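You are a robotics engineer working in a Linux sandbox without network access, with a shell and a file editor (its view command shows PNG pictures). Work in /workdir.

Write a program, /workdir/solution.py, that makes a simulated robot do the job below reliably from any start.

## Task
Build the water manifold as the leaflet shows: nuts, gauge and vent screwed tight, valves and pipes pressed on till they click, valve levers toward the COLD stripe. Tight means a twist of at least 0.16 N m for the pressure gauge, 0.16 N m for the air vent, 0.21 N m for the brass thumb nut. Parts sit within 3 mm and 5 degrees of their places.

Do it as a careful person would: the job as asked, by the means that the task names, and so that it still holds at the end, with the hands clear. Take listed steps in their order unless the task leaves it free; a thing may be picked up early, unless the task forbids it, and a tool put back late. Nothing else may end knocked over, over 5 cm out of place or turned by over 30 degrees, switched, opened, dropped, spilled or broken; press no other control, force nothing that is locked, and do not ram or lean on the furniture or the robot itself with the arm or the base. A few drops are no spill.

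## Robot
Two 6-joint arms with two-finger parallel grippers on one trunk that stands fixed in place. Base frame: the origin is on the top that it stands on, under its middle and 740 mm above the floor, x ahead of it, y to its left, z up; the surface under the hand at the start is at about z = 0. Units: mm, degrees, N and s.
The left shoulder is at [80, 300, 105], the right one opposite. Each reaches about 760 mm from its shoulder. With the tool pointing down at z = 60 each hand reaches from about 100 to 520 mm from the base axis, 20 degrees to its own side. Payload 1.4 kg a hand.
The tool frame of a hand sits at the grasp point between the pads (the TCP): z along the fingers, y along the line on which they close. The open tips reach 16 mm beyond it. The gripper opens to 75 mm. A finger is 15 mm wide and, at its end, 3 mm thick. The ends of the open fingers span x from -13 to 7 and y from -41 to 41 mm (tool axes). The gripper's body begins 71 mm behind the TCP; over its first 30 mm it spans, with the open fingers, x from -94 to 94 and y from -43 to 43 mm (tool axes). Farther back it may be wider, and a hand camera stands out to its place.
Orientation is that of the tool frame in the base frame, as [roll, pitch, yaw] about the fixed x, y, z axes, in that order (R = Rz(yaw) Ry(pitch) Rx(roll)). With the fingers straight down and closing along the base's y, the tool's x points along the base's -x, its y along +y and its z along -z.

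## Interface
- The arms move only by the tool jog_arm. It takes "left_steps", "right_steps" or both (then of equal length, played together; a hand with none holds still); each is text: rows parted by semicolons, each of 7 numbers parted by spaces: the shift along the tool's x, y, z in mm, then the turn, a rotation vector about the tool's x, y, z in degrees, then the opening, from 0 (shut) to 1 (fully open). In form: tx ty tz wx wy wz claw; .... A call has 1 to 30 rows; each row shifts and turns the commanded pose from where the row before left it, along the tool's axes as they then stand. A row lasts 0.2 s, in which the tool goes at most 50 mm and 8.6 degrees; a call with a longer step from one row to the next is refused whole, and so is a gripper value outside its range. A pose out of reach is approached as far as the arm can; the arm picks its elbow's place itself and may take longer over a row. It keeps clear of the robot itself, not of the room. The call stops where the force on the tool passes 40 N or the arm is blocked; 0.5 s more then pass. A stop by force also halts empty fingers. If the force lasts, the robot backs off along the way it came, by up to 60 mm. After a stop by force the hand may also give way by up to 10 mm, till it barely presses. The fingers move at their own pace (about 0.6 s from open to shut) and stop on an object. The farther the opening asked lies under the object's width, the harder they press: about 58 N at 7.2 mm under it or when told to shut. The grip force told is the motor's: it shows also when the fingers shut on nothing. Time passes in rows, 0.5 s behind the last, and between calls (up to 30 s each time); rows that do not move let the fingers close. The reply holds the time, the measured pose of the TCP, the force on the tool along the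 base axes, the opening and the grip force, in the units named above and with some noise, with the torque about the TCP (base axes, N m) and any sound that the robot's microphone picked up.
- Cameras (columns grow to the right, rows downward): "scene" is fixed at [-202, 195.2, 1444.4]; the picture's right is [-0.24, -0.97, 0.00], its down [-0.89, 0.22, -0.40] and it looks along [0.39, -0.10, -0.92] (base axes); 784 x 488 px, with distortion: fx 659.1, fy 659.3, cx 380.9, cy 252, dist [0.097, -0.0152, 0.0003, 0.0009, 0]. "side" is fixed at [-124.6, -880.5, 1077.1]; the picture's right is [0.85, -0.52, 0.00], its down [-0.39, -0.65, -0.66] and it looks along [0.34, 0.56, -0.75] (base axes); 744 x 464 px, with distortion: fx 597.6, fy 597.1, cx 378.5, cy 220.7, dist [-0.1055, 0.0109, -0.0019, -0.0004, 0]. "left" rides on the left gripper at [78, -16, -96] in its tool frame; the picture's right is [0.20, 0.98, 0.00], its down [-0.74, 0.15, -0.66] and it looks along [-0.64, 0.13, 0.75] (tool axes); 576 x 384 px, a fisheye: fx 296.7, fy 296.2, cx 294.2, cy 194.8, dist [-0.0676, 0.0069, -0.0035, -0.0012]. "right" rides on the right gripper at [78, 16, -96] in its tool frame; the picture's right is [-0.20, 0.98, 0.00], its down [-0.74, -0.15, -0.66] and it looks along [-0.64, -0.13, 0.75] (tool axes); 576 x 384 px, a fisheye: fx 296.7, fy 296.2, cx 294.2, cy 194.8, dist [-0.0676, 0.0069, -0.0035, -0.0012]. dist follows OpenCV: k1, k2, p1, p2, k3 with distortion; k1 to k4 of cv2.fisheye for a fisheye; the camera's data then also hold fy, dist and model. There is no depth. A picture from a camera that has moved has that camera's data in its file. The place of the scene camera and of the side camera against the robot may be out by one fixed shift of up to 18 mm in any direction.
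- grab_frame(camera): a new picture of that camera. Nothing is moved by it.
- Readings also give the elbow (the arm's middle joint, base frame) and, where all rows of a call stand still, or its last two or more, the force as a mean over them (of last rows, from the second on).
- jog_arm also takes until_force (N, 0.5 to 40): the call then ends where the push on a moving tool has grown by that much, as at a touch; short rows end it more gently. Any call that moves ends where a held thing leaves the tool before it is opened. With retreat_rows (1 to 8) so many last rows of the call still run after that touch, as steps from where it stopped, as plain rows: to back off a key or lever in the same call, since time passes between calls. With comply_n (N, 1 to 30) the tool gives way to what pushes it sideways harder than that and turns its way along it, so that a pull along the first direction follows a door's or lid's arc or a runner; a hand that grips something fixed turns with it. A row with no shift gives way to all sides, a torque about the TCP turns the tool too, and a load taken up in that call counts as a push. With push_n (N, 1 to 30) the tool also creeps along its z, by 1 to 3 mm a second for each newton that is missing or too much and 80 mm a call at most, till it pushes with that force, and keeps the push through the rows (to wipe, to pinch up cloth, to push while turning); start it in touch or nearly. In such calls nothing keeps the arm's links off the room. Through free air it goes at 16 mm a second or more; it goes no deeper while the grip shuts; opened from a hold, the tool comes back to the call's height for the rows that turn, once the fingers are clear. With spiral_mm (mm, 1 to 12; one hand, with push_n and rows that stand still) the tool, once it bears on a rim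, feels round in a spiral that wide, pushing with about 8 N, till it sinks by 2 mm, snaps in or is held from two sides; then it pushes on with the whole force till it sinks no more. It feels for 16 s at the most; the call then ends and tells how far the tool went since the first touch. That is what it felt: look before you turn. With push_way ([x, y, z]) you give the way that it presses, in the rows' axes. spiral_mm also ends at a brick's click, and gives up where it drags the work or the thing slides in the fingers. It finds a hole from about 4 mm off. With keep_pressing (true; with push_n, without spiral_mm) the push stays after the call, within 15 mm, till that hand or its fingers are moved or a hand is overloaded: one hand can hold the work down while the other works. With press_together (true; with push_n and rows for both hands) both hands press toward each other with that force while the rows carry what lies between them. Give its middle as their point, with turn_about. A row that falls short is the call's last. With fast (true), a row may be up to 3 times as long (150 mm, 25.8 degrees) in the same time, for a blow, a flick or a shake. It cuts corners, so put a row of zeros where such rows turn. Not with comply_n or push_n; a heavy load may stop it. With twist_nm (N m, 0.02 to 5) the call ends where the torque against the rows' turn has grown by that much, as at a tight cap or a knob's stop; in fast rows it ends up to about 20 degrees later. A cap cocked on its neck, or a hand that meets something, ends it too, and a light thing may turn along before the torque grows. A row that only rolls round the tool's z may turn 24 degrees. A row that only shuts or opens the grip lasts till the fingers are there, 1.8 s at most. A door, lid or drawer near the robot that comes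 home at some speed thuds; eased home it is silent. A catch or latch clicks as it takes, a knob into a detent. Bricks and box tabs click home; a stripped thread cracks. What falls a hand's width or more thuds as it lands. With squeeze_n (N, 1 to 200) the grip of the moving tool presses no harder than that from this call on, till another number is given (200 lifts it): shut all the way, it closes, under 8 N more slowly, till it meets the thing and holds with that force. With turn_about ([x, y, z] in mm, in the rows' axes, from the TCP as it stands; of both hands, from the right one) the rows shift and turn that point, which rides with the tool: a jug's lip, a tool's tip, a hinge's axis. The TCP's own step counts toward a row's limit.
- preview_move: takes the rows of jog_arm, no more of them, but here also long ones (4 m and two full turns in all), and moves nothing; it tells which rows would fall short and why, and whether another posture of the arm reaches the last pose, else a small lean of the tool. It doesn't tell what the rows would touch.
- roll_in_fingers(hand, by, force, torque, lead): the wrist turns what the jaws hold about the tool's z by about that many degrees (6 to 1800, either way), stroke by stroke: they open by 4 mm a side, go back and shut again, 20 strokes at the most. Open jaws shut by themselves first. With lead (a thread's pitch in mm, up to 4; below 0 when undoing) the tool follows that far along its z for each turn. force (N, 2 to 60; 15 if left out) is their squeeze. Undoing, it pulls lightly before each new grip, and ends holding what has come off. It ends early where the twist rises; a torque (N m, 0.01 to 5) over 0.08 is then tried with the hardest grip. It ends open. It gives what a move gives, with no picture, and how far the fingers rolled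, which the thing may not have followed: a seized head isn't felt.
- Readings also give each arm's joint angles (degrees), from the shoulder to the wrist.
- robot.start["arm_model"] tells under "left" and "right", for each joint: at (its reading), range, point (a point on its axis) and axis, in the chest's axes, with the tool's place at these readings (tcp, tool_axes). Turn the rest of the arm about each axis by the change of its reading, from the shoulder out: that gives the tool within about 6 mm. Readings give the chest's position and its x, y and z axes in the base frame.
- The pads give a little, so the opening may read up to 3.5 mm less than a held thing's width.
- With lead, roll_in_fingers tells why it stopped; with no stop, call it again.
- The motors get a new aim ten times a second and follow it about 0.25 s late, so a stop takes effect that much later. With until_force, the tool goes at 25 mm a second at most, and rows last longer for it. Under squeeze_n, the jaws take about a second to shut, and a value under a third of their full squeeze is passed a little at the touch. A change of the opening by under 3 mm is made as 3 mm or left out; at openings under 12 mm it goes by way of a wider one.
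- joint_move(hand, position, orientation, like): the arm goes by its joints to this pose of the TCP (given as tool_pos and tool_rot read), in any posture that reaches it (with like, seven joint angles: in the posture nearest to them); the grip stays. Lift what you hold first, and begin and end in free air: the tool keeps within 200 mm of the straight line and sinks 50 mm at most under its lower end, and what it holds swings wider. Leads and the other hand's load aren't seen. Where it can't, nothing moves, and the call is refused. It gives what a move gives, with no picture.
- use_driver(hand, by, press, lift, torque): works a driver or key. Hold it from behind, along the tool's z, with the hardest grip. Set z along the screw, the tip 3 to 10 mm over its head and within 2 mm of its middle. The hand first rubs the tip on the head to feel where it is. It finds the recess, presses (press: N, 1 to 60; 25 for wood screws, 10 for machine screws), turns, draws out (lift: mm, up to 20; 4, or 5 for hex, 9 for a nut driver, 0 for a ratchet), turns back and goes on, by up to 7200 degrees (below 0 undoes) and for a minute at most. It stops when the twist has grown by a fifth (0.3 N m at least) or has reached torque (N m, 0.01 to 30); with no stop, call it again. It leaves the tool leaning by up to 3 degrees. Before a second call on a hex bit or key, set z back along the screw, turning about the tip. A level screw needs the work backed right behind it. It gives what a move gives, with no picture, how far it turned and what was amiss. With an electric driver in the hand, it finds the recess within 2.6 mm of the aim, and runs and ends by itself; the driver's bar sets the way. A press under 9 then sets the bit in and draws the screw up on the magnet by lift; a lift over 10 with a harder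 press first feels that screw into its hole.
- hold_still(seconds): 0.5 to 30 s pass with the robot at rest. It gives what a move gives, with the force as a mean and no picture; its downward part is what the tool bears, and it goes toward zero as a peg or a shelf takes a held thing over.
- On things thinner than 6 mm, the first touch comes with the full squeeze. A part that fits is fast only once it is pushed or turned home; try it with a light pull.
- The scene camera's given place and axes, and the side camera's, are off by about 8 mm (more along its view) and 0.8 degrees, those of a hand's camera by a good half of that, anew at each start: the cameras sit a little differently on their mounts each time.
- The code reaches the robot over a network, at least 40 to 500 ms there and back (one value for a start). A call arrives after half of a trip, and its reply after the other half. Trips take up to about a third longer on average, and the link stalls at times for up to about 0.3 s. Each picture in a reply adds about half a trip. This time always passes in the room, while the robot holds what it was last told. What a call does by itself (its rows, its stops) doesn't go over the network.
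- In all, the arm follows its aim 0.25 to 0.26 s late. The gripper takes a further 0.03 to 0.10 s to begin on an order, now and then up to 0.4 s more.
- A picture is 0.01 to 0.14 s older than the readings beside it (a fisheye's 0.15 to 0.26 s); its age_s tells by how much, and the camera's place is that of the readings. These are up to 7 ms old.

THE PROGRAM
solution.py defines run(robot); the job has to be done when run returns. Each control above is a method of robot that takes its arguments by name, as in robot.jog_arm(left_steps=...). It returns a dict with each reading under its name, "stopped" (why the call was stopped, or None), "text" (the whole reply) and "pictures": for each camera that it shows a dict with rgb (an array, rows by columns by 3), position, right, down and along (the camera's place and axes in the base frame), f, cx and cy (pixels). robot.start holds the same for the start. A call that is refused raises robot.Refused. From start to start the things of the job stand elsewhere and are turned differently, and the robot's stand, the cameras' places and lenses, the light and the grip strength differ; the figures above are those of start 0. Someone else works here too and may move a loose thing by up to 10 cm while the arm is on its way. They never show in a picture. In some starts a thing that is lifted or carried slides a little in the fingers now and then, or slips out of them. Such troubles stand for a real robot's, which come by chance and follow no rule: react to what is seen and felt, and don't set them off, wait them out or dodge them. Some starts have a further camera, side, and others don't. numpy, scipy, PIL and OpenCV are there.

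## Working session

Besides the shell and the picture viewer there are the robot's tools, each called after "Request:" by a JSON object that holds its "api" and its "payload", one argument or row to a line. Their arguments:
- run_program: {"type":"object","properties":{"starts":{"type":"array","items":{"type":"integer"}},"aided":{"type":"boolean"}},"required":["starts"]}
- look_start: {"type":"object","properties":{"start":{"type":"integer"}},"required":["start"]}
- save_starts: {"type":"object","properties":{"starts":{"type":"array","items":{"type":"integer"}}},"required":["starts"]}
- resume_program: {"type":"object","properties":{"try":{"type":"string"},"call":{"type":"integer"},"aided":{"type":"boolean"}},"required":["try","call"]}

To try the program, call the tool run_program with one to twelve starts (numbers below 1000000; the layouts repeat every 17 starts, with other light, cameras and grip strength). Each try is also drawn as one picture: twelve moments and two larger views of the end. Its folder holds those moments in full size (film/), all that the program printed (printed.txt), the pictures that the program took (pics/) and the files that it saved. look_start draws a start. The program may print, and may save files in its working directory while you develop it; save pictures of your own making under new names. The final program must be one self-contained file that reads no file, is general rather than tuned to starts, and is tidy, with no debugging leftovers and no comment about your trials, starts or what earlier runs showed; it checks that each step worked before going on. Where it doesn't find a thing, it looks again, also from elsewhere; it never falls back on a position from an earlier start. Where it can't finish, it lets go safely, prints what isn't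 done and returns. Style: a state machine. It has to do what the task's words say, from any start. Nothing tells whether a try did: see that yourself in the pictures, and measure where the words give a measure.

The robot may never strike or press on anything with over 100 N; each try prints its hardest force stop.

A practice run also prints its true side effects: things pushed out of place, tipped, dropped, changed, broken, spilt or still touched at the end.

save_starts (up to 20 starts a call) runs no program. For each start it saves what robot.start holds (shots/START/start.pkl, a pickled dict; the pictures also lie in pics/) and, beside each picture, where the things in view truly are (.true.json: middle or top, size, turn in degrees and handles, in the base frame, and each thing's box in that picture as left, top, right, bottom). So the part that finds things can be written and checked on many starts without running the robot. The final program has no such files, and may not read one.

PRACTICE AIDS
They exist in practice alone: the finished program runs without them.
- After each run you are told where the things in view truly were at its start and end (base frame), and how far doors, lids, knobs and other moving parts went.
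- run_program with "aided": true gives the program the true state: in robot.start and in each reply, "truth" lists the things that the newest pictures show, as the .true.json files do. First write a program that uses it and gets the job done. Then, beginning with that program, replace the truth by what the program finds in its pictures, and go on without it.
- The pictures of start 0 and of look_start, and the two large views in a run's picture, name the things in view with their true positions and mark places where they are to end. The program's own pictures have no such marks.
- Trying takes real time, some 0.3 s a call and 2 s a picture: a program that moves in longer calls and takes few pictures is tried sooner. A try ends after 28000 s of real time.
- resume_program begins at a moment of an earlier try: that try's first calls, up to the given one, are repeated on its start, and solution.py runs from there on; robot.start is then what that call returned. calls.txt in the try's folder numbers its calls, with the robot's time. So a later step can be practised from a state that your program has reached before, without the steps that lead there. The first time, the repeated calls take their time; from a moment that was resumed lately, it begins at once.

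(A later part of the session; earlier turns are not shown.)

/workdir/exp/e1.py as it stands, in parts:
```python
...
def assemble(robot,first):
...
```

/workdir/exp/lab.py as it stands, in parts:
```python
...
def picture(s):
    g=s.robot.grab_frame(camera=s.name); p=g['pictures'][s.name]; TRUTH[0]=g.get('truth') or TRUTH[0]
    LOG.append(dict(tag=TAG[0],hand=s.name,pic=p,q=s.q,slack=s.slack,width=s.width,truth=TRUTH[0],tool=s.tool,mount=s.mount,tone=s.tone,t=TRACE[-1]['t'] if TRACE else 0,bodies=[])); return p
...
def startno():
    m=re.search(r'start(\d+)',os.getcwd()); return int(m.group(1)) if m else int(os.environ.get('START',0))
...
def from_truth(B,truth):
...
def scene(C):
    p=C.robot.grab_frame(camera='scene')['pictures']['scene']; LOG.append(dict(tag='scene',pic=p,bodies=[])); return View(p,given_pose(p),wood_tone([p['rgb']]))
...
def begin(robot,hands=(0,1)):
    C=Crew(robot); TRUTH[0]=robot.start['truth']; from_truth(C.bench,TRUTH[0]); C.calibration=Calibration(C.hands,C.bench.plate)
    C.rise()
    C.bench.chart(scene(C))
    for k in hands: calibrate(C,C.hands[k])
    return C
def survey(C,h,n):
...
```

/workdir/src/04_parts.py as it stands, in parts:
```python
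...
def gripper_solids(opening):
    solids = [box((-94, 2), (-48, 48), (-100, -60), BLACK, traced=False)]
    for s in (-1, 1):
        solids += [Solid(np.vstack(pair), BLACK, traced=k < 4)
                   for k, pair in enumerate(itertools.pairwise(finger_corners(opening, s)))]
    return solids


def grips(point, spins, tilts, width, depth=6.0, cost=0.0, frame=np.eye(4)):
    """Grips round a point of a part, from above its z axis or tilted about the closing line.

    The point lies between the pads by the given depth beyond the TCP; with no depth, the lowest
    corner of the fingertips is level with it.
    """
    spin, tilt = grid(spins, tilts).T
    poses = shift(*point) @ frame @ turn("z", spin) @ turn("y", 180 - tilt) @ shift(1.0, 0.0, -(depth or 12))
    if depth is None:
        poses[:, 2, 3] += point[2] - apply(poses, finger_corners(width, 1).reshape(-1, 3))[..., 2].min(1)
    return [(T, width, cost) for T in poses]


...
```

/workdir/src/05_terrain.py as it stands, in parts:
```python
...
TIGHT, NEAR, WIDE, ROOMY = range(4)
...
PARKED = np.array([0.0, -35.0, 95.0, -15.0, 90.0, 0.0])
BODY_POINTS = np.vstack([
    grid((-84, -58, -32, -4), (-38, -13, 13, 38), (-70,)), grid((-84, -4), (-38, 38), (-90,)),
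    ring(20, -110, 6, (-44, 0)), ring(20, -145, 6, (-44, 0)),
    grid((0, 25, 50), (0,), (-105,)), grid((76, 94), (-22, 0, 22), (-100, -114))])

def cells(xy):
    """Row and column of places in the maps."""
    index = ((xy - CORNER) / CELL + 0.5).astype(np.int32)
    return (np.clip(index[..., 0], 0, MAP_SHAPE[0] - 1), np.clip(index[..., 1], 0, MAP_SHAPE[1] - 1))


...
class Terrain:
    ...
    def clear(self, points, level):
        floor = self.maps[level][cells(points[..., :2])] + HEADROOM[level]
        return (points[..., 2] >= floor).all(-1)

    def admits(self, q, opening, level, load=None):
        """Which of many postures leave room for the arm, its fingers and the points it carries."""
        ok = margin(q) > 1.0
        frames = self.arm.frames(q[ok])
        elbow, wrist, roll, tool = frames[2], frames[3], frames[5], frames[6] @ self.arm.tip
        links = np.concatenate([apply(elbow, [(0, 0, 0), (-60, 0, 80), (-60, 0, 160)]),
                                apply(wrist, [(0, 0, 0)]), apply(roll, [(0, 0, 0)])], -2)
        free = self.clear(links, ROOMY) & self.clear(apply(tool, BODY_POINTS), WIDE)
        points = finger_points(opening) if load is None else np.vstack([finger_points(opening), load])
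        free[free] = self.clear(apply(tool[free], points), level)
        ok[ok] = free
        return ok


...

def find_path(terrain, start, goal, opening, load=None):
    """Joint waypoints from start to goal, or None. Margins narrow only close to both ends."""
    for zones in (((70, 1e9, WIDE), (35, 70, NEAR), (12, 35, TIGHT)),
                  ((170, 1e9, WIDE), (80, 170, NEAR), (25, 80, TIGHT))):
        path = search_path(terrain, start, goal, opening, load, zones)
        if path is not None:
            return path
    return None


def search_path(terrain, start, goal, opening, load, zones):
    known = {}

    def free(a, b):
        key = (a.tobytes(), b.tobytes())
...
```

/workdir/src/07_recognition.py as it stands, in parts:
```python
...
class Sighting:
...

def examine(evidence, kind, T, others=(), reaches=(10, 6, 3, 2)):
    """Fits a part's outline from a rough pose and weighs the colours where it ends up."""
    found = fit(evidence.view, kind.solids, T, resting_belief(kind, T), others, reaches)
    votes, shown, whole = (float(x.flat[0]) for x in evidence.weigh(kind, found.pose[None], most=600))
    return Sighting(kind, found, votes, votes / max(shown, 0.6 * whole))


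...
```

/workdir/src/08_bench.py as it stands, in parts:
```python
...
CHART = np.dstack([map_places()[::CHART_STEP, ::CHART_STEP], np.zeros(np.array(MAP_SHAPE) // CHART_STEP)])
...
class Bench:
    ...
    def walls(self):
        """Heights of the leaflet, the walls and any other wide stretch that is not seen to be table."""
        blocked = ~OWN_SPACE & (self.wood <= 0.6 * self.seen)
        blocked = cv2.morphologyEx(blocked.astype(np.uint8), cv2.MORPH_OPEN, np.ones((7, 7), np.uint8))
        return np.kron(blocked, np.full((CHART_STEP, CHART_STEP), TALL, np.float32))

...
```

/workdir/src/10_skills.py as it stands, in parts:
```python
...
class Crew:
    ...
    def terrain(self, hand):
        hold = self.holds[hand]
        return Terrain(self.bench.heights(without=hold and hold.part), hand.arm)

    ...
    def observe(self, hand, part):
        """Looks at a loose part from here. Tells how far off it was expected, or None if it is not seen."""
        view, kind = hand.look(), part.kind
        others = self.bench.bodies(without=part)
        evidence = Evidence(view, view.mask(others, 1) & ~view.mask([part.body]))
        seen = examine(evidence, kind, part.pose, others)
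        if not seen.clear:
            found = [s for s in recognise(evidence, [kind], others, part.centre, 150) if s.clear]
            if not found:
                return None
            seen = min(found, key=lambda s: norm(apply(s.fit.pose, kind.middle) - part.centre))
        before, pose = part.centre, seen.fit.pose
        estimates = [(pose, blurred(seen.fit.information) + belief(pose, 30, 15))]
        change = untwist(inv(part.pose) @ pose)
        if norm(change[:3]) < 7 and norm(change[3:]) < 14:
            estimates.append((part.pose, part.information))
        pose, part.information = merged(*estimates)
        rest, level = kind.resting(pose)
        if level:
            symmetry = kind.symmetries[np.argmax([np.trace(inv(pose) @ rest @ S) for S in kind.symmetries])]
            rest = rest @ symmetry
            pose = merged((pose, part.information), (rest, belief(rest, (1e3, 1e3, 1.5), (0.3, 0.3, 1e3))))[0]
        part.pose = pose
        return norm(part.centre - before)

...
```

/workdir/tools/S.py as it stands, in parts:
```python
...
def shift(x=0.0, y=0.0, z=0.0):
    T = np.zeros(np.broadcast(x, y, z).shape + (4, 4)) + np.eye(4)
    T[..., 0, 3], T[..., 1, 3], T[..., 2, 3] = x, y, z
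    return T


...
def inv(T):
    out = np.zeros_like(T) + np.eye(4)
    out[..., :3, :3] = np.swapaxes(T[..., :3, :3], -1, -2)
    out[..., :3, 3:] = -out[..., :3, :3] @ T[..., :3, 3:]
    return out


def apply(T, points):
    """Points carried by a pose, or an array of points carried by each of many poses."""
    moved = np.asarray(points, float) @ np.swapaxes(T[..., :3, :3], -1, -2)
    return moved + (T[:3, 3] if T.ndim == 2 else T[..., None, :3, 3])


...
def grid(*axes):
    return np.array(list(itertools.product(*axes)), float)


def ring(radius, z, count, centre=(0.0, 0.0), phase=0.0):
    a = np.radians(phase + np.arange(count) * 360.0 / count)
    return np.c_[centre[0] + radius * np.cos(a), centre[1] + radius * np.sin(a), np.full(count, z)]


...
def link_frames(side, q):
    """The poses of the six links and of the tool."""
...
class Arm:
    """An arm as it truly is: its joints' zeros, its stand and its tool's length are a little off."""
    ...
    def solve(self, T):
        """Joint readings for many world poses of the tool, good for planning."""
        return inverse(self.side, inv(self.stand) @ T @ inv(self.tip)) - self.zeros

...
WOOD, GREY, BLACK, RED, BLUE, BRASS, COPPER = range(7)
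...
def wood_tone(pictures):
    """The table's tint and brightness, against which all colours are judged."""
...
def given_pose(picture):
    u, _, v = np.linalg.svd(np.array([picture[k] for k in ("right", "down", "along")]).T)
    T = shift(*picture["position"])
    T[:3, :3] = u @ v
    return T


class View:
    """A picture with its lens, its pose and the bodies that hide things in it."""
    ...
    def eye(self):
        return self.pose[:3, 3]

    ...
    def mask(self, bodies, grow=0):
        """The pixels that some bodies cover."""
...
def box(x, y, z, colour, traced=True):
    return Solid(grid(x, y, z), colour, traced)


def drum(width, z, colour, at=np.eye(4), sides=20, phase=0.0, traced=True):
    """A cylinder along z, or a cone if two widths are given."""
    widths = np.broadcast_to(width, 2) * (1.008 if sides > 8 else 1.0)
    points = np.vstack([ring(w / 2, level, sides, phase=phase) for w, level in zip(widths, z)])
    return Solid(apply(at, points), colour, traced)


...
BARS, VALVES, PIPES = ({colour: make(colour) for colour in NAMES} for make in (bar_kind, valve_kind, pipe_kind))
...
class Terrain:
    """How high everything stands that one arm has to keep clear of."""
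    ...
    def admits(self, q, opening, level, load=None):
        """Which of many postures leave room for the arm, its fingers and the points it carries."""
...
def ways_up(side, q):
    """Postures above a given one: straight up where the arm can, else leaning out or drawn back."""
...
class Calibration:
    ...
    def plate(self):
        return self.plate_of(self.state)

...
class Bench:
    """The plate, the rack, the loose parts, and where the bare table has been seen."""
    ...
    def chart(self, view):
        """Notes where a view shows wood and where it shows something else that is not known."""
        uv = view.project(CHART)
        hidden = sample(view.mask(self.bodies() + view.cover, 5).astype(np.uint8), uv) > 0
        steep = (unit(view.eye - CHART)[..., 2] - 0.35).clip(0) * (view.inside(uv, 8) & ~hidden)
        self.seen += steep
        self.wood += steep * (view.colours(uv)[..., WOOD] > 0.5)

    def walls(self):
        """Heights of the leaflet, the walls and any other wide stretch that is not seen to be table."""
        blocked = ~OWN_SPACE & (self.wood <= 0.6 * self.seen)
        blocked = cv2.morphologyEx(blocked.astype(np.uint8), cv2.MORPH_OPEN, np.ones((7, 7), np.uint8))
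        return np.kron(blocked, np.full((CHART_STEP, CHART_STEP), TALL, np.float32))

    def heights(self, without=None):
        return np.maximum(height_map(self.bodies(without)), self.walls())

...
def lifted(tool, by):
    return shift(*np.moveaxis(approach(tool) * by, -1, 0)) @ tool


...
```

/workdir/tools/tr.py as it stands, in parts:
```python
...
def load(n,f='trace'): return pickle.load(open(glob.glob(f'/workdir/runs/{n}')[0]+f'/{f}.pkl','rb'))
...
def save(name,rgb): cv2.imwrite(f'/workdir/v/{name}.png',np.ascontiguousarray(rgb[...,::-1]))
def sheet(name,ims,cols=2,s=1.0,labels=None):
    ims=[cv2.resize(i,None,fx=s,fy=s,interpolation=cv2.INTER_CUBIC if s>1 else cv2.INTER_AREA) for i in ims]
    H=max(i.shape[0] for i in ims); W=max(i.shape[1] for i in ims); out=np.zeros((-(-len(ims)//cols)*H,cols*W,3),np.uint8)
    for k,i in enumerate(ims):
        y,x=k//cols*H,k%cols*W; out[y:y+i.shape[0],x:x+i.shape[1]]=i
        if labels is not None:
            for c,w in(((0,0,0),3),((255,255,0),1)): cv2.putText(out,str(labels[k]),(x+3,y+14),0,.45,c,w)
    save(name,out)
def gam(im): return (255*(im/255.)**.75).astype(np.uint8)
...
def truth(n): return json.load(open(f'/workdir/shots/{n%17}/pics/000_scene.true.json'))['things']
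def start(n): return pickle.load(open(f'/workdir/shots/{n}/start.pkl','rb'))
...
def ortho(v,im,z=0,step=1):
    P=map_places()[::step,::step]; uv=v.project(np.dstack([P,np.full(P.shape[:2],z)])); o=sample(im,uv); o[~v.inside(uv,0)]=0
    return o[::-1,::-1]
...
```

```bash
cd /workdir && cat exp/lab.py exp/e1.py tools/tr.py tools/fake.py tools/plan.py tools/t6.py build.py
```

```text
import pickle, time, os, re, traceback
np.set_printoptions(precision=2,suppress=True,linewidth=170)
LOG=[]; TRACE=[]; TRUTH=[None]
def say(*a): print(f'[{TRACE[-1]["t"] if TRACE else 0:.0f}]',*a)
def remark(r): return [l for l in (r.get('text') or '').split('\n') if l and not l.startswith(('left_','right_','chest','time_s')) and 'joints allow' not in l]
_note=Hand.note
def note(s,reply):
    _note(s,reply); TRACE.append(dict(hand=s.name,aim=s.aim,q=s.q,tool=s.tool,r={k[len(s.name)+1:]:v for k,v in reply.items() if k.startswith(s.name)},t=reply.get('time_s'),text=reply.get('text'),stopped=reply.get('stopped')))
Hand.note=note
TAG=['']
def picture(s):
    g=s.robot.grab_frame(camera=s.name); p=g['pictures'][s.name]; TRUTH[0]=g.get('truth') or TRUTH[0]
    LOG.append(dict(tag=TAG[0],hand=s.name,pic=p,q=s.q,slack=s.slack,width=s.width,truth=TRUTH[0],tool=s.tool,mount=s.mount,tone=s.tone,t=TRACE[-1]['t'] if TRACE else 0,bodies=[])); return p
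Hand.picture=picture
_fit=fit
def fit(view,solids,T,*a,**k):
    f=_fit(view,solids,T,*a,**k)
    if LOG and view.rgb is LOG[-1]['pic']['rgb']: LOG[-1]['bodies'].append((next((k.name for k in KINDS if k.solids is solids),'assembly'),f.pose,f.score,f.count))
    return f
KINDS=[PLATE,RACK,CLAMP,NUT,GAUGE,VENT,*BARS.values(),*VALVES.values(),*PIPES.values()]
def dump(): pickle.dump(LOG,open('log.pkl','wb')); pickle.dump(TRACE,open('trace.pkl','wb'))
def startno():
    m=re.search(r'start(\d+)',os.getcwd()); return int(m.group(1)) if m else int(os.environ.get('START',0))
def tpose(t,z=0): return shift(*t['centre'][:2],z)@turn('z',t['yaw'])
def from_truth(B,truth):
    for t in truth:
        n=t['name']; c=RED if 'red' in n.split() else BLUE
        if 'backplate' in n: B.plate=tpose(t)
        elif 'pipe' in n:
            B.rack=tpose(t)@shift(55,-24)
            B.loose+=[Part(PIPES[c],B.rack@shift(*p,8)) for c,p in RACK_HOLES]
        elif 'manifold bar' in n: B.loose.append(Part(BARS[c],tpose(t)@shift(-9.2)))
        elif 'clamp' in n: B.loose.append(Part(CLAMP,tpose(t,t['centre'][2]-6)))
        elif 'nut' in n: B.loose.append(Part(NUT,tpose(t)))
        elif 'gauge' in n: B.loose.append(Part(GAUGE,tpose(t)))
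        elif 'vent' in n: B.loose.append(Part(VENT,tpose(t)@turn('z',90)@VENT.rests[1]))
        elif 'valve' in n: B.loose.append(Part(VALVES[c],tpose(t)@shift(-6)@turn('z',90)@VALVES[c].rests[1]))
def scene(C):
    p=C.robot.grab_frame(camera='scene')['pictures']['scene']; LOG.append(dict(tag='scene',pic=p,bodies=[])); return View(p,given_pose(p),wood_tone([p['rgb']]))
def calibrate(C,h):
    shots=[]; B=C.bench; TAG[0]='plate'; centre=B.plate[:3,3]
    for hd in (-90,-30,30,90,150):
        q=C.viewpoint(h,centre,(260,340,450),25,heading(centre-shoulder(h.side))+hd)
        if q is None: continue
        C.go(h,q); h.pause(); shots.append((h.picture(),h.q,h.slack))
    ok=h.find_mount([x[0] for x in shots]); sc=[]
    for p,q,sl in shots:
        v=h.view_of(p,q,sl); ev=Evidence(v); T=C.calibration.plate
        poses=T@turn('z',np.arange(-8,9,2.)); offs=grid(*[np.arange(-48,49,4.)]*2); votes=ev.weigh(PLATE,poses,offs,300)[0]; i,j=np.unravel_index(votes.argmax(),votes.shape)
        T=shift(*(v.on_level(v.project(T[:3,3])+offs[j],0)-T[:3,3]))@poses[i]
        f=fit(v,PLATE.solids,T,belief(T,30,6),reaches=(25,14,8,5,3,2,2))
        sc.append(round(f.score,2) if f.score>.5 and C.calibration.update(h,q,sl,v,f) else -round(f.score,2))
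    B.plate=C.calibration.plate; say(h.name,ok,sc,C.calibration.state[24:])
def begin(robot,hands=(0,1)):
    C=Crew(robot); TRUTH[0]=robot.start['truth']; from_truth(C.bench,TRUTH[0]); C.calibration=Calibration(C.hands,C.bench.plate)
    C.rise()
    C.bench.chart(scene(C))
    for k in hands: calibrate(C,C.hands[k])
    return C
def survey(C,h,n):
    B=C.bench; rng=np.random.default_rng(0); TAG[0]='survey'
    pts=CHART[::5,::5].reshape(-1,3); pts=pts[(pts[:,0]>0)&(norm(pts-shoulder(h.side))<760)&(pts[:,1]*h.side>-100)&(pts[:,0]<760)]
    need=np.ones(len(pts)); v=h.view_of(robot_pic(C,h),h.q,0); v.cover=[(gripper_solids(75),h.arm.tool(h.q))]; free=Evidence(v).open
    Q=rng.uniform([-110,-40,30,0,30,-115],[110,50,140,86,150,115],(4000,6))
    for k in range(n):
        ter=Terrain(np.maximum(B.heights(),130),h.arm); q=Q[ter.admits(Q,75,ROOMY)]; cam=h.arm.frames(q)[-1]@h.mount
        X=apply(inv(cam),pts); uv=v.pixel(X).round().astype(int); ins=v.inside(uv,15); vis=ins&free[uv[...,1].clip(0,383),uv[...,0].clip(0,575)]
        d=norm(X); good=vis*np.clip((cam[:,2,3][:,None]/d-.45)/.3,0,1)*np.clip((650-d)/250,0,1)
        i=(good@need-0.004*travel_cost(q,h.q)).argmax(); need*=1-.85*good[i]
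        C.go(h,q[i],ter); B.chart(h.look())
def robot_pic(C,h): return C.robot.start['pictures'][h.name]
def force(h): return np.array(h.reading('wrist_force'))
def fetch(C,step,part=None):
    B=C.bench; part=part or min((p for p in B.loose if p.kind is step.kind),key=lambda p:norm(p.centre-B.plate[:3,3])); kind=part.kind
    lift=44 if 'pipe' in kind.name else LIFT
    t0=time.process_time(); near=sorted(C.hands,key=lambda h:norm(part.centre-shoulder(h.side)))[0]
    if not getattr(part,'fresh',0):
        TAG[0]='look '+kind.name; C.go(near,C.viewpoint(near,part.centre,(190,240,300,380))); d=C.observe(near,part); say(kind.name,'look',d)
    part.pose=kind.resting(part.pose)[0]; R=Route(B,C.hands,part,step); pk=R.pick(C.hands,lift)
    if pk is None: raise Setback('no grip')
    h,s,g=pk; part.pose=part.pose@kind.symmetries[s]; part.information*=0; tool=part.pose@kind.grips[g]
    say(kind.name,h.name,'grip',g,'tilt',angle_between(tool[:3,2],-UP).round(),'cpu',round(time.process_time()-t0,1))
    q=h.arm.solve(tool[None]); room=WIDE_GAP if R.terrains[h].admits(q,opening_for(kind.widths[g],WIDE_GAP),TIGHT)[0] else NARROW_GAP
    h.opening=FULL_OPENING; C.go_above(h,tool,LIFT); TAG[0]='hover '+kind.name; d=C.observe(h,part)
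    h.opening=opening_for(kind.widths[g],room); C.take(h,part,g,lift)
    g0=C.holds[h].grasp; TAG[0]='held '+kind.name; f=C.feel(h,h.look())
    say(' hover',d and round(d,1),'width',h.width,'F',force(h),'held',round(f.score,2),f.count,'grasp change',untwist(C.holds[h].grasp@inv(g0)).round(1))
    return h,R
def park_part(C,h,pose):
    hold=C.holds[h]; tool=pose@inv(hold.grasp); C.go_above(h,tool,20); h.settle(lifted(tool,8),3,1); r=h.glide(lifted(tool,-1.5),4)
    say(' down',r,untwist(inv(pose)@h.tool@hold.grasp).round(1),'tilt',angle_between(tool[:3,2],-UP).round(),force(h)); C.release(h,WIDE_GAP+6); hold.part.pose=pose; hold.part.fresh=1
def offer(C,h,step,pose,gapz=3,off=(0,0)):
    hold=C.holds[h]; B=C.bench; seat=inv(B.plate)@pose; tool=pose@inv(hold.grasp)
    C.go_above(h,tool,step.entry+8); TAG[0]='offer '+step.kind.name; v=h.look(); g0=hold.grasp; f=C.feel(h,v); v.cover.append((step.kind.solids,f.pose)); p=C.sight_plate(v)
    pose=p.pose@shift(*off)@seat; tool=pose@inv(hold.grasp); miss=h.settle(shift(z=step.entry+gapz)@tool)
    say(' offer held',round(f.score,2),untwist(hold.grasp@inv(g0)).round(1),'plate',round(p.score,2),untwist(inv(B.plate)@p.pose).round(1),'miss',miss.round(1),'droop',h.droop,'tilt',angle_between(tool[:3,2],-UP).round())
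    return pose
def where(C,h,pose): return untwist(inv(pose)@h.tool@C.holds[h].grasp).round(1)
def seated(C,h,step,room=NARROW_GAP+4):
    part=C.holds[h].part; C.release(h,room); C.bench.loose.remove(part); step.done=True; TAG[0]='after '+step.kind.name; h.look()
    c=apply(C.bench.plate@step.seat,step.kind.middle); P=tpose([t for t in TRUTH[0] if 'backplate' in t['name']][0]); t=min((t for t in TRUTH[0] if step.kind.name.split()[-1] in t['name']),key=lambda t:norm(c-t['centre']))
    say(' truth',t['name'],apply(inv(P),t['centre']).round(1),t['yaw'],t['tilt'],t['foot_top_z'])
def bring(C,step):
    part=None
    for _ in range(4):
        h,R=fetch(C,step,part); hold=C.holds[h]; part=hold.part; put=R.put(h,hold.grasp,hold.width)
        if put is None: raise Setback('nowhere to put')
        if put[1]: return h,put[0]
        park_part(C,h,put[0])
def lay(C,step):
    h,pose=bring(C,step); pose=offer(C,h,step,pose); r=h.glide(shift(z=-2)@pose@inv(C.holds[h].grasp),5); say(' laid',r,where(C,h,pose),force(h)); seated(C,h,step)
def raw(h,rows='0 0 0 0 0 0',n=1,**k):
    r=h.robot.jog_arm(**{h.name+'_steps':'; '.join([f'{rows} {h.opening/75:.3f}']*n)},**k); h.note(r); return r
def hull(robot):
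    C=begin(robot,(1,)); h=C.hands[1]; B=C.bench; h.opening=40
    H=B.heights(); room=cv2.distanceTransform((H<1).astype(np.uint8),cv2.DIST_L2,5)*CELL; P=map_places(); r=norm(P-shoulder(-1)[:2]); room[(r<260)|(r>400)|(P[...,0]<150)|(P[...,1]<-560)]=0
    spot=np.r_[P[np.unravel_index(room.argmax(),room.shape)],0]; say('spot',spot,room.max())
    for ax,tilt in [('y',0),('y',30),('y',45),('y',55),('y',-30),('y',-50),('y',-62),('x',45),('x',58)]:
        R=turn('z',np.arange(0,360,10.))@turn(ax,tilt)@turn('y',180); T=shift(*spot)@shift(z=75)@R
        ter=Terrain(np.where(H>0,H+60,0).astype(np.float32),h.arm); q=h.arm.solve(T); m=np.minimum(margin(q),margin(h.arm.solve(shift(z=-70)@T)))*ter.admits(q,40,NEAR)
        if m.max()<2: say(ax,tilt,'no'); continue
        T=T[m.argmax()]; C.go(h,q[m.argmax()]); h.settle(T,2,1)
        pts=np.vstack([finger_corners(40,s).reshape(-1,3) for s in (-1,1)]); low=apply(T,pts)[:,2].min()-75
        out=[]
        for z in np.arange(min(69,22-low+abs(tilt)*.6),-low-12,-3.):
            r=h.glide(shift(z=z-75)@T,3); out.append((round(h.tool[2,3],1),round(h.tool[2,3]-z,1),round(force(h)[2],1)))
            if r or out[-1][1]>4.5: break
        say(ax,tilt,'finger z',round(-low,1),[tuple(map(float,o)) for o in out[-4:]]); h.glide(T,15)
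def assemble(robot,first):
    C=begin(robot); S=C.bench.steps
    for st in S[:4]: lay(C,st)
    for st in [S[i] for i in first]:
        try:
            h,pose=bring(C,st); pose=offer(C,h,st,pose); hold=C.holds[h]; down=list((-UP@h.aim[:3,:3]).round(3))
            if st.joint=='screw':
                r=raw(h,n=8,push_n=4,push_way=down); say(' push',where(C,h,pose),force(h),remark(r))
                for k in range(3):
                    r=robot.roll_in_fingers(hand=h.name,by=720,lead=1.5,torque=st.torque*1.4); h.note(r); say(' roll',where(C,h,pose)[:3],h.width,remark(r))
                    if r['stopped'] or 'twist' in ' '.join(remark(r)): break
                h.aim=h.read_pose()
            else:
                for n in (6,15,30):
                    r=raw(h,n=8,push_n=n,push_way=down); say(' push',n,where(C,h,pose),force(h),remark(r))
                h.aim=h.read_pose()
            seated(C,h,st)
        except Setback as e:
            say('SETBACK',e)
            if any(C.holds.values()): break
    for h in C.hands: C.park(h)
def run(robot):
    n=startno()
    try:
        if n==36: hull(robot)
        elif n==0: assemble(robot,(4,7,6,11,17))
        elif n==1: assemble(robot,(11,17,12,18,7))
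        else:
            C=begin(robot)
            for h in C.hands[::-1]: survey(C,h,6)
    except Exception: print(traceback.format_exc()[-700:])
    finally: dump()
import pickle,glob,sys,numpy as np,cv2
from S import *
np.set_printoptions(precision=2,suppress=True,linewidth=190)
def load(n,f='trace'): return pickle.load(open(glob.glob(f'/workdir/runs/{n}')[0]+f'/{f}.pkl','rb'))
def extra(e): return [l for l in (e['text'] or '').split('\n') if l and not l.startswith(('left_','right_','chest','time_s')) and 'joints allow' not in l]
def save(name,rgb): cv2.imwrite(f'/workdir/v/{name}.png',np.ascontiguousarray(rgb[...,::-1]))
def sheet(name,ims,cols=2,s=1.0,labels=None):
    ims=[cv2.resize(i,None,fx=s,fy=s,interpolation=cv2.INTER_CUBIC if s>1 else cv2.INTER_AREA) for i in ims]
    H=max(i.shape[0] for i in ims); W=max(i.shape[1] for i in ims); out=np.zeros((-(-len(ims)//cols)*H,cols*W,3),np.uint8)
    for k,i in enumerate(ims):
        y,x=k//cols*H,k%cols*W; out[y:y+i.shape[0],x:x+i.shape[1]]=i
        if labels is not None:
            for c,w in(((0,0,0),3),((255,255,0),1)): cv2.putText(out,str(labels[k]),(x+3,y+14),0,.45,c,w)
    save(name,out)
def gam(im): return (255*(im/255.)**.75).astype(np.uint8)
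def over(v,bodies,s=2,crop=None,others=()):
    im=cv2.resize(gam(v.rgb),None,fx=s,fy=s,interpolation=cv2.INTER_CUBIC)
    for solids,T in bodies:
        o=trace(v,solids,T,others,2.)
        for p in v.project(apply(T,o.points)):
            x,y=((p+.5)*s-.5).round().astype(int); im[max(y-(s>2),0):y+1,max(x-(s>2),0):x+1]=(0,255,0)
    return im if crop is None else im[max(0,int(crop[1]*s)):int(crop[3]*s),max(0,int(crop[0]*s)):int(crop[2]*s)]
import json
def truth(n): return json.load(open(f'/workdir/shots/{n%17}/pics/000_scene.true.json'))['things']
def start(n): return pickle.load(open(f'/workdir/shots/{n}/start.pkl','rb'))
PAL=np.array([[150,110,60],[190,190,190],[20,20,20],[255,0,0],[0,60,255],[255,220,0],[255,120,0]],np.float32)
def clsimg(v): return (v.chances/255.@PAL).clip(0,255).astype(np.uint8)
def ortho(v,im,z=0,step=1):
    P=map_places()[::step,::step]; uv=v.project(np.dstack([P,np.full(P.shape[:2],z)])); o=sample(im,uv); o[~v.inside(uv,0)]=0
    return o[::-1,::-1]
def vw(e,dz=0):
    tool=shift(z=dz)@e['tool']; v=View(e['pic'],tool@e['mount'],e['tone']); v.cover=[(gripper_solids(round(e['width'])),tool)]; return v
def desc(s):
    T=s.fit.pose; return f"{s.kind.name} {apply(T,s.kind.middle).round(1).tolist()} tilt {angle_between(T[:3,2],UP):.0f} sh {s.share:.2f} fit {s.fit.score:.2f}"
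"kinematic stand-in for the robot, to catch plain bugs before a real try"
import pickle,numpy as np,json,sys,importlib.util,os,time
os.environ['START']=sys.argv[1]
spec=importlib.util.spec_from_file_location('sol','/workdir/solution.py'); S=importlib.util.module_from_spec(spec); sys.modules['sol']=S; spec.loader.exec_module(S)
class R:
    class Refused(Exception): pass
    def __init__(s,n):
        s.start=pickle.load(open(f'/workdir/shots/{n}/start.pkl','rb')); s.start['truth']=json.load(open(f'/workdir/shots/{n}/pics/000_scene.true.json'))['things']; s.r=dict(s.start); s.t=0; s.T={}
        for h in S.SIDE:
            T=S.shift(*s.r[h+'_tool_pos']); T[:3,:3]=S.Rotation.from_euler('xyz',s.r[h+'_tool_rot'],degrees=True).as_matrix(); s.T[h]=T
    def jog_arm(s,**k):
        for h in S.SIDE:
            if h+'_steps' in k:
                for row in k[h+'_steps'].split(';'):
                    x=np.array(row.split(),float); m=3 if k.get('fast') else 1; assert S.norm(x[:3])<=50*m and S.norm(x[3:6])<=8.6*m,x
                    s.T[h]=s.T[h]@S.twist(x[:6]); s.t+=.2
                s.r[h+'_tool_pos']=list(s.T[h][:3,3]); s.r[h+'_tool_rot']=list(S.Rotation.from_matrix(s.T[h][:3,:3]).as_euler('xyz',degrees=True)); s.r[h+'_grip_width']=max(x[6]*75,25)
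        s.t+=.7; return dict(s.r,stopped=None,time_s=s.t,text='')
    def hold_still(s,seconds): s.t+=seconds+.2; return dict(s.r,stopped=None,time_s=s.t,text='')
    def roll_in_fingers(s,**k): return dict(s.r,stopped='x',time_s=s.t,text='')
    def grab_frame(s,camera): return dict(pictures=s.start['pictures'])
if len(sys.argv)>2:
    S.fit=lambda view,solids,T,*a,**k:S.Fit(T,np.zeros((6,6)),0.,0); S.recognise=lambda *a,**k:[]; S.Bench.walls=lambda s:((S.map_places()[...,0]>560)&(np.abs(S.map_places()[...,1])<200)).astype(np.float32)*2000
os.chdir('/tmp'); r=R(int(sys.argv[1])%17); t=time.time(); S.run(r); print('robot s',r.t,'cpu',time.time()-t)
import sys,importlib.util,pickle,json,time,numpy as np
spec=importlib.util.spec_from_file_location('sol','/workdir/solution.py'); S=importlib.util.module_from_spec(spec); sys.modules['sol']=S; spec.loader.exec_module(S)
from sol import *
def setup(n):
    class R: start=pickle.load(open(f'/workdir/shots/{n}/start.pkl','rb'))
    C=Crew(R); from_truth(C.bench,json.load(open(f'/workdir/shots/{n}/pics/000_scene.true.json'))['things'])
    C.bench.seen+=1; C.bench.wood+=1; C.bench.wood[(CHART[...,0]>560)&(np.abs(CHART[...,1]-C.bench.plate[1,3]*.5)<200)]=0
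    return C
if __name__=='__main__':
    C=setup(0); B=C.bench
    for st in B.steps[:6]: st.done=True
    for st in (B.steps[6],B.steps[11]):
        part=[p for p in B.loose if p.kind is st.kind][0]; K=part.kind; part.pose=K.resting(part.pose)[0]
        R=Route(B,C.hands,part,st); R.add_stops(); h=C.hands[1]
        here=grip_costs(R.terrains[h],K,part.pose[None])[0].min(0); stop=grip_costs(R.terrains[h],K,R.stops).min((0,1))
        print(K.name,len(R.stops))
        for g in range(len(K.grips)):
            if min(here[g],stop[g])<NEVER and (K is VENT or K.widths[g]>30): print(g,angle_between(K.grips[g][:3,2],-UP).round(),np.sign(K.grips[g][2,0]),[round(min(x,99)) for x in (here[g],stop[g],R.finish[h][g])],end='; ')
from tr import *
import sys; sys.argv=['x']; 
ims=[];lab=[]
for n in (0,3,7,8,11,14,9,10):
    L=load(f'010_start{n}','log'); B=Bench(); e=L[0]; p=e['pic']; v=View(p,given_pose(p),wood_tone([p['rgb']]))
    exec(open('/workdir/exp/lab.py').read().split('def tpose')[1].split('def scene')[0].join(['def tpose',''])); from_truth(B,truth(n)); B.chart(v)
    for e in L[1:]:
        if e['tag']=='survey': B.chart(vw(e))
    o=ortho(v,gam(v.rgb)).copy(); W=B.walls()[::-1,::-1]>0; o[W]=o[W]*.5+np.array([120,0,120]); ims.append(o); lab.append(n)
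sheet('a',ims,3,.7,lab)
import glob,sys
def build(extra=(),out='/workdir/solution.py'):
    s=''.join(open(f).read() for f in sorted(glob.glob('/workdir/src/[0-9]*.py'))+list(extra))
    open(out,'w').write(s)
if __name__=='__main__':
    build(out='/workdir/tools/S.py')
    if len(sys.argv)>1: build([] if sys.argv[1]=='final' else ['/workdir/exp/'+a+'.py' for a in sys.argv[1:]])
```

View /workdir/start0/pics/000_scene.png

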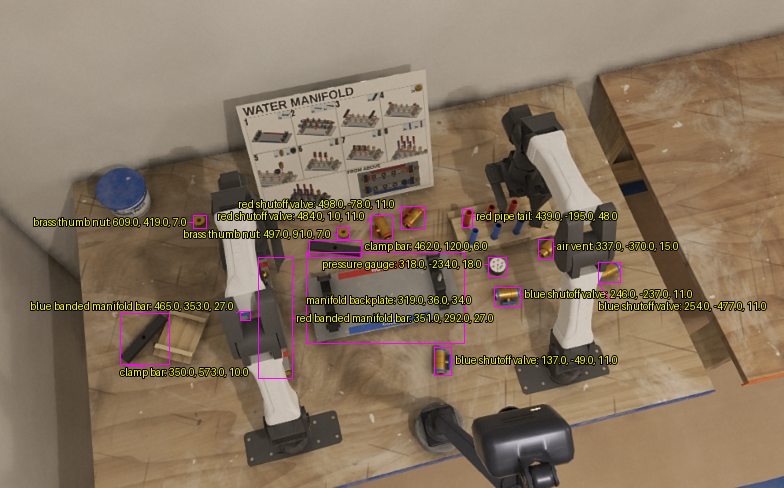

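```bash
cd /workdir && ls runs v dev && cat runs/010_start0/printed.txt | head -30; for n in 1 3 7 8 11 14; do echo == $n; tail -4 runs/010_start$n/printed.txt; done
```

```text
dev:
__pycache__
cam.py
kin.py
mot.py
vis.py

runs:
002_start0
003_start0
004_start0
005_start17
005_start18
005_start19
005_start20
005_start21
005_start22
005_start23
005_start24
005_start25
005_start26
005_start27
005_start28
006_start15
007_start17
007_start19
007_start32
007_start33
008_start0
008_start12
008_start15
009_start0
009_start12
010_start0
010_start1
010_start10
010_start11
010_start13
010_start14
010_start3
010_start36
010_start5
010_start7
010_start8
010_start9

v:
a.png
b.png
c.png
d.png
g0.png
g1.png
g2.png
g3.png
[27] left True [0.84, 0.79, 0.86, 0.8, 0.86] [318.63  36.13 -93.33]
[63] right True [0.84, 0.82, 0.85, 0.92, 0.96] [319.93  35.7  -92.42]
[80] red bar look 0.42910771262056463
[80] red bar left grip 4 tilt 10.0 cpu 0.2
[96]  hover None width 25.7 F [ 0.   0.1 -5.8] held 0.59 577 grasp change [ 0.3 -0.2 -1.4  0.   0.1 -0.2]
sp),5); say(' laid',r,where(C,h,pose),force(h)); seated(C,h,step)
                               ~~~~~^^^^^^^^^^^^^^^
  File "solution.py", line 1711, in offer
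    C.go_above(h,tool,step.entry+8); TAG[0]='offer '+step.kind.name; v=h.look(); g0=hold.grasp; f=C.feel(h,v); v.cover.append((step.kind.solids,f.pose)); p=C.sight_plate(v)
    ~~~~~~~~~~^^^^^^^^^^^^^^^^^^^^^
  File "solution.py", line 1535, in go_above
    self.go(hand, np.clip(q, LIMITS[:, 0] + 1.5, LIMITS[:, 1] - 1.5))
    ~~~~~~~^^^^^^^^^^^^^^^^^^^^^^^^^^^^^^^^^^^^^^^^^^^^^^^^^^^^^^^^^^
  File "solution.py", line 1520, in go
    raise Setback(f"the {hand.name} arm has no free way")
<run_path>.Setback: the left arm has no free way

== 1
  File "solution.py", line 1520, in go
    raise Setback(f"the {hand.name} arm has no free way")
<run_path>.Setback: the left arm has no free way

== 3
  File "solution.py", line 1520, in go
    raise Setback(f"the {hand.name} arm has no free way")
<run_path>.Setback: the right arm has no free way

== 7
  File "solution.py", line 1520, in go
    raise Setback(f"the {hand.name} arm has no free way")
<run_path>.Setback: the right arm has no free way

== 8
  File "solution.py", line 1520, in go
    raise Setback(f"the {hand.name} arm has no free way")
<run_path>.Setback: the right arm has no free way

== 11
  File "solution.py", line 1520, in go
    raise Setback(f"the {hand.name} arm has no free way")
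<run_path>.Setback: the left arm has no free way

== 14
  File "solution.py", line 1520, in go
    raise Setback(f"the {hand.name} arm has no free way")
<run_path>.Setback: the right arm has no free way
```

```bash
cd /workdir/tools && cat > t7.py <<'E'
from tr import *
exec('def tpose'+open('/workdir/exp/lab.py').read().split('def tpose')[1].split('def scene')[0])
n=0
L=load(f'010_start{n}','log'); T=load(f'010_start{n}'); B=Bench(); p=L[0]['pic']; v=View(p,given_pose(p),wood_tone([p['rgb']]))
from_truth(B,truth(n)); B.chart(v)
part=[p for p in B.loose if p.kind is BARS[RED]][0]
q=T[-1]['q']; arm=Arm(1); ter=Terrain(B.heights(without=part),arm)
held=[b for b in L[-1]['bodies']][-1][1]; grasp=inv(L[-1]['tool'])@held; load_=apply(grasp,part.kind.hull)
print(q,T[-1]['tool'][:3,3])
for lv in range(3): print(lv,ter.admits(np.array(ways_up(1,q)),26,lv,load_).astype(int), ter.admits(np.array(ways_up(1,q)),26,lv).astype(int))
for S in (np.eye(4),):
    tool=B.plate@B.steps[0].seat@inv(grasp); g=arm.solve(lifted(tool,35)); print(g)
    for lv in range(3): print(lv,ter.admits(np.array(ways_up(1,g)),26,lv,load_).astype(int))
o=ortho(v,gam(v.rgb)).copy(); W=B.walls()[::-1,::-1]>0; o[W]=o[W]*.5+np.array([120,0,120]); save('a',cv2.resize(o,None,fx=1.5,fy=1.5))
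E
python t7.py
```

```text
[  2.     8.7  114.26  50.99  91.31   2.89] [338.89 292.14  42.31]
0 [0 0 0 0 0 0 0 0 0 1 0 0] [1 1 1 1 1 1 1 1 1 1 1 0]
1 [0 0 0 0 0 0 0 0 0 0 0 0] [1 1 1 1 1 1 1 1 1 1 1 0]
2 [0 0 0 0 0 0 0 0 0 0 0 0] [1 1 1 1 1 1 1 1 1 1 1 0]
[ 43.8   29.06  80.41  63.24  82.06 -48.16]
0 [0 1 1 1 1 1 1 1 1 1 1 0]
1 [0 1 1 1 1 1 1 1 1 1 1 0]
2 [0 1 1 1 1 1 1 1 1 1 1 0]
```

```bash
cd /workdir && python - <<'E'
import re
def sub(f,a,b,c=1):
    s=open(f).read(); assert a in s,(f,a); open(f,'w').write(s.replace(a,b,c))
sub('src/05_terrain.py','''    grid((-84, -58, -32, -4), (-38, -13, 13, 38), (-70,)), grid((-84, -4), (-38, 38), (-90,)),
    ring(20, -110, 6, (-44, 0)), ring(20, -145, 6, (-44, 0)),
    grid((0, 25, 50), (0,), (-105,)), grid((76, 94), (-22, 0, 22), (-100, -114))])''','''    grid((-96, -74), (-42, -21, 0, 21, 42), (-51,)), grid((-50, -27, -4), (-42, -21, 0, 21, 42), (-62,)),
    grid((-96, -4), (-42, 0, 42), (-80, -102)), ring(32, -125, 8, (-44, 0)), ring(32, -160, 8, (-44, 0)),
    grid((15, 35, 55), (-12, 12), (-94,)), grid((72, 95), (-30, -10, 10, 30), (-88, -122))])''')
sub('src/05_terrain.py','self.clear(apply(tool, BODY_POINTS), WIDE)','self.clear(apply(tool, BODY_POINTS), max(level, NEAR))')
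sub('src/05_terrain.py','''        if path is not None:
            return path
    return None


def search_path''','''        if path is not None:
            return path
    above = ways_up(terrain.arm.side, start)[2]
    if may_escape and not terrain.admits(start[None], opening, WIDE, load)[0]:
        path = find_path(terrain, above, goal, opening, load, False)
    return path and [start, *path]


def search_path''')
sub('src/05_terrain.py','def find_path(terrain, start, goal, opening, load=None):','def find_path(terrain, start, goal, opening, load=None, may_escape=True):')
sub('src/04_parts.py','''def grips(point''','''ARM_SOLIDS = [[box(*spans, BLACK, traced=False)] for spans in (
    ((-45, 65), (-45, 45), (-100, 45)), ((-45, 45), (-48, 48), (-45, 305)), ((-100, 40), (-45, 45), (-40, 285)),
    ((-45, 45), (-50, 50), (-40, 110)), ((-105, 110), (-90, 90), (-190, 20)))]
STAND = [drum(115, (0, 40), BLACK, shift(-5), 12, traced=False), drum(60, (40, 900), BLACK, shift(-5), 8, traced=False),
         *(box((20, 100), (s * 195, s * 405), (0, 20), BLACK, traced=False) for s in (-1, 1))]


def arm_bodies(side, q):
    """Rough boxes round the links of an arm, to know what it hides in a picture."""
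    frames = link_frames(side, q)
    return list(zip(ARM_SOLIDS, frames[:4] + frames[6:]))


def grips(point''')
sub('src/08_bench.py','''        blocked = cv2.morphologyEx(blocked.astype(np.uint8), cv2.MORPH_OPEN, np.ones((7, 7), np.uint8))
''','''        blocked = cv2.morphologyEx(blocked.astype(np.uint8), cv2.MORPH_CLOSE, np.ones((3, 3), np.uint8))
        blocked = cv2.morphologyEx(blocked, cv2.MORPH_OPEN, np.ones((7, 7), np.uint8))
''')
sub('src/07_recognition.py','''def examine(evidence, kind, T, others=(), reaches=(10, 6, 3, 2)):''','''def examine(evidence, kind, T, others=(), reaches=(10, 6, 3, 2), least=0.6):''')
sub('src/07_recognition.py','return Sighting(kind, found, votes, votes / max(shown, 0.6 * whole))','return Sighting(kind, found, votes, votes / max(shown, least * whole))')
sub('src/10_skills.py','seen = examine(evidence, kind, part.pose, others)','seen = examine(evidence, kind, part.pose, others, least=0.3)')
sub('src/10_skills.py','part.centre, 150)','part.centre, 130 + kind.radius)')
sub('exp/lab.py',"sc.append(round(f.score,2) if f.score>.5","sc.append(round(f.score,2) if f.score>.68")
sub('exp/lab.py',"    C.bench.chart(scene(C))\n","""    X=CHART; B=C.bench; B.seen+=1; B.wood+=1; yl=LEAF.get(startno()%17,(540,-160,240,900)); B.wood[((X[...,0]>yl[0])&(X[...,1]>yl[1])&(X[...,1]<yl[2]))|(X[...,0]>780)|(X[...,1]>yl[3])]=0
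""")
sub('exp/lab.py',"def begin(","LEAF={}\ndef begin(")
E
python build.py && cd tools && cat > t6.py <<'E'
from tr import *
ims=[];lab=[]
for n in (0,1,5,13):
    L=load(f'010_start{n}','log'); p=L[0]['pic']; v=View(p,given_pose(p),wood_tone([p['rgb']]))
    im=gam(v.rgb).copy(); m=v.mask(arm_bodies(1,PARKED)+arm_bodies(-1,PARKED)+[(STAND,np.eye(4))]); im[m]=im[m]*.7+np.array([0,60,0])
    o=ortho(v,im).copy()
    for x in range(0,900,100): o[439-cells(np.array([x,0.]))[0],::3]=255
    for y in range(-1000,1000,100): o[::3,839-cells(np.array([0.,y]))[1]]=(255,0,0) if y==0 else 255
    ims.append(o); lab.append(n)
sheet('a',ims,2,1,lab)
E
python t6.py
```

```text
(no output)
```

View /workdir/v/a.png

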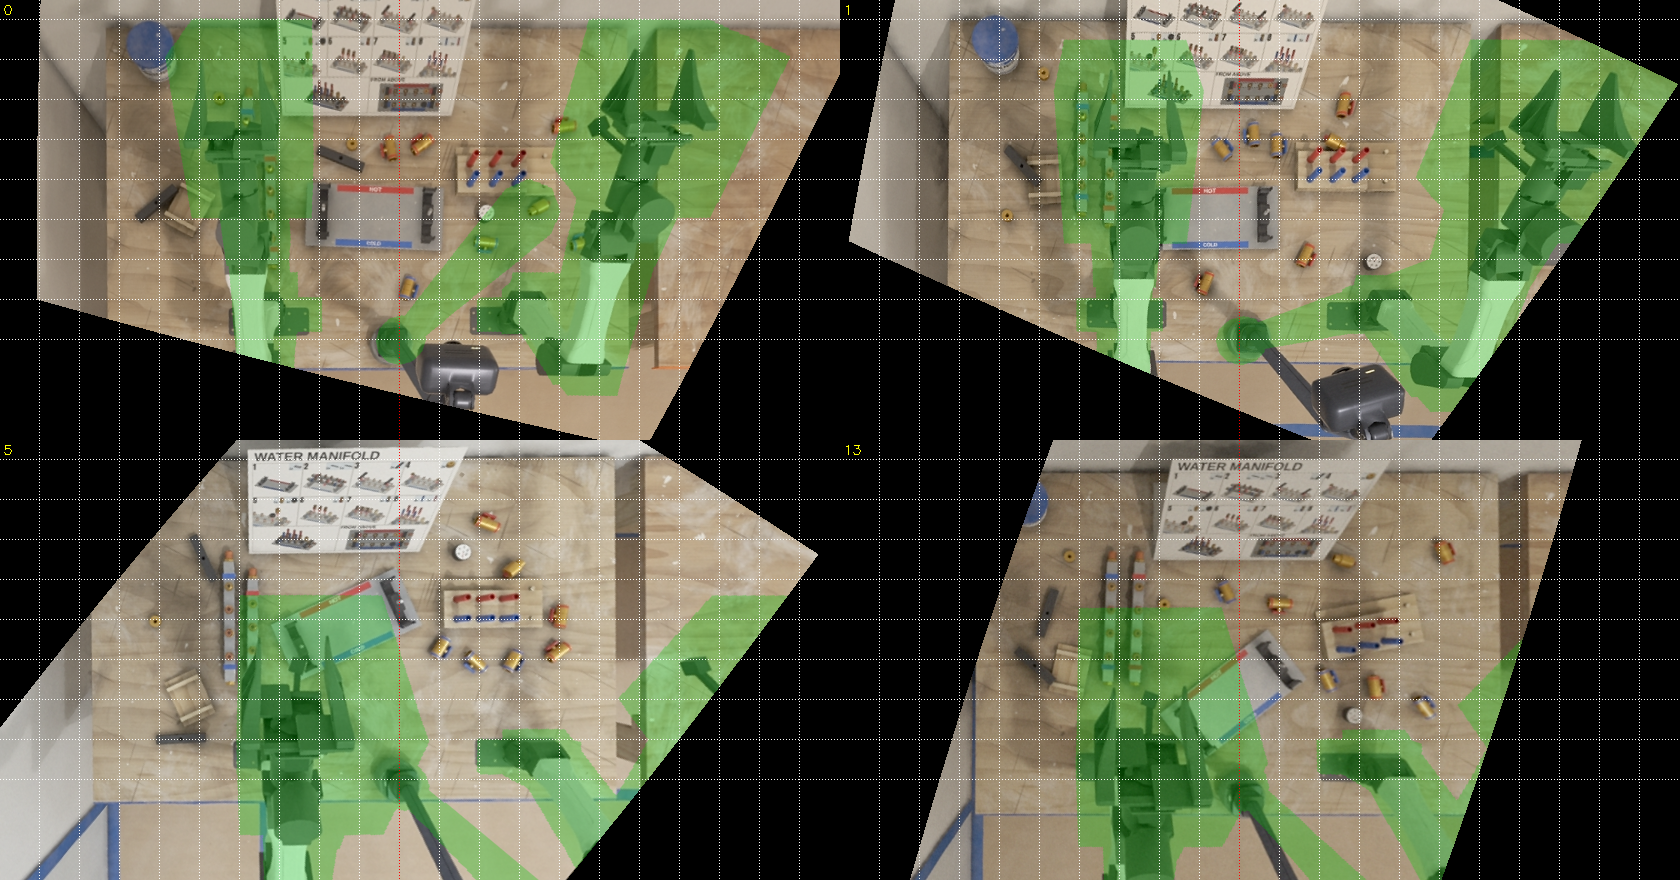

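```bash
cd /workdir && python - <<'E'
def sub(f,a,b,c=1):
    s=open(f).read(); assert a in s,(f,a); open(f,'w').write(s.replace(a,b,c))
sub('src/04_parts.py','''((-45, 45), (-50, 50), (-40, 110)), ((-105, 110), (-90, 90), (-190, 20)))]
STAND = [drum(115, (0, 40), BLACK, shift(-5), 12, traced=False), drum(60, (40, 900), BLACK, shift(-5), 8, traced=False),
         *(box((20, 100), (s * 195, s * 405), (0, 20), BLACK, traced=False) for s in (-1, 1))]''','''((-45, 45), (-50, 50), (-40, 110)), ((-100, 5), (-50, 50), (-190, -50)), ((0, 100), (-40, 40), (-125, -85)))]
STAND = [drum(125, (0, 40), BLACK, shift(-5), 12, traced=False),
         *(box((5, 105), (s * 185, s * 415), (0, 20), BLACK, traced=False) for s in (-1, 1))]''')
sub('src/04_parts.py','return list(zip(ARM_SOLIDS, frames[:4] + frames[6:]))','return list(zip([*ARM_SOLIDS, gripper_solids(75)], frames[:4] + 3 * frames[6:]))')
sub('exp/lab.py','LEAF={}','LEAF={0:(555,-135,295,720),1:(570,-145,290,720),5:(560,-55,380,760),13:(545,-215,215,650)}')
sub('exp/e1.py','''        else:
            C=begin(robot)
            for h in C.hands[::-1]: survey(C,h,6)''','''        elif n==5: assemble(robot,(4,5,7,6))
        elif n==13: assemble(robot,(8,14,9,15))''')
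E
python build.py lab e1 && for n in 0 1 5 13; do python tools/fake.py $n x 2>&1 | cut -c1-170 | tail -4; done
```

```text
[464]  push 15 [-0.1  1.3 21.6 -0.   0.   0.1] [-0.5 -0.1 -0.6] []
[466]  push 30 [-0.1  1.3 21.6 -0.   0.   0.1] [-0.5 -0.1 -0.6] []
[469]  truth red pipe tail [226.7 128.   48. ] -90.0 0 [8.0, 88.0]
robot s 472.7999999999864 cpu 6.884643316268921
[358]  push [-0.6  0.   9.3 -0.3 -0.  -0.1] [0.  0.4 0.6] []
[358]  roll [-0.6  0.   9.3] 25.0 []
[361]  truth pressure gauge [ 394.  -116.9   18. ] 116.0 0 [0.0, 35.0]
robot s 364.8999999999909 cpu 5.782492637634277
[241] SETBACK no grip
[245] vent look None
[245] SETBACK no grip
robot s 250.69999999999575 cpu 5.309526681900024
[381]  push 15 [ 0.   0.9 21.1 -0.1  0.1 -0. ] [-0.1  0.2  0.1] []
[383]  push 30 [ 0.   0.9 21.1 -0.1  0.1 -0. ] [-0.1  0.2  0.1] []
[387]  truth red pipe tail [290.9 -19.1  48. ] -80.0 0 [8.0, 88.0]
robot s 389.89999999998986 cpu 6.234525680541992
```

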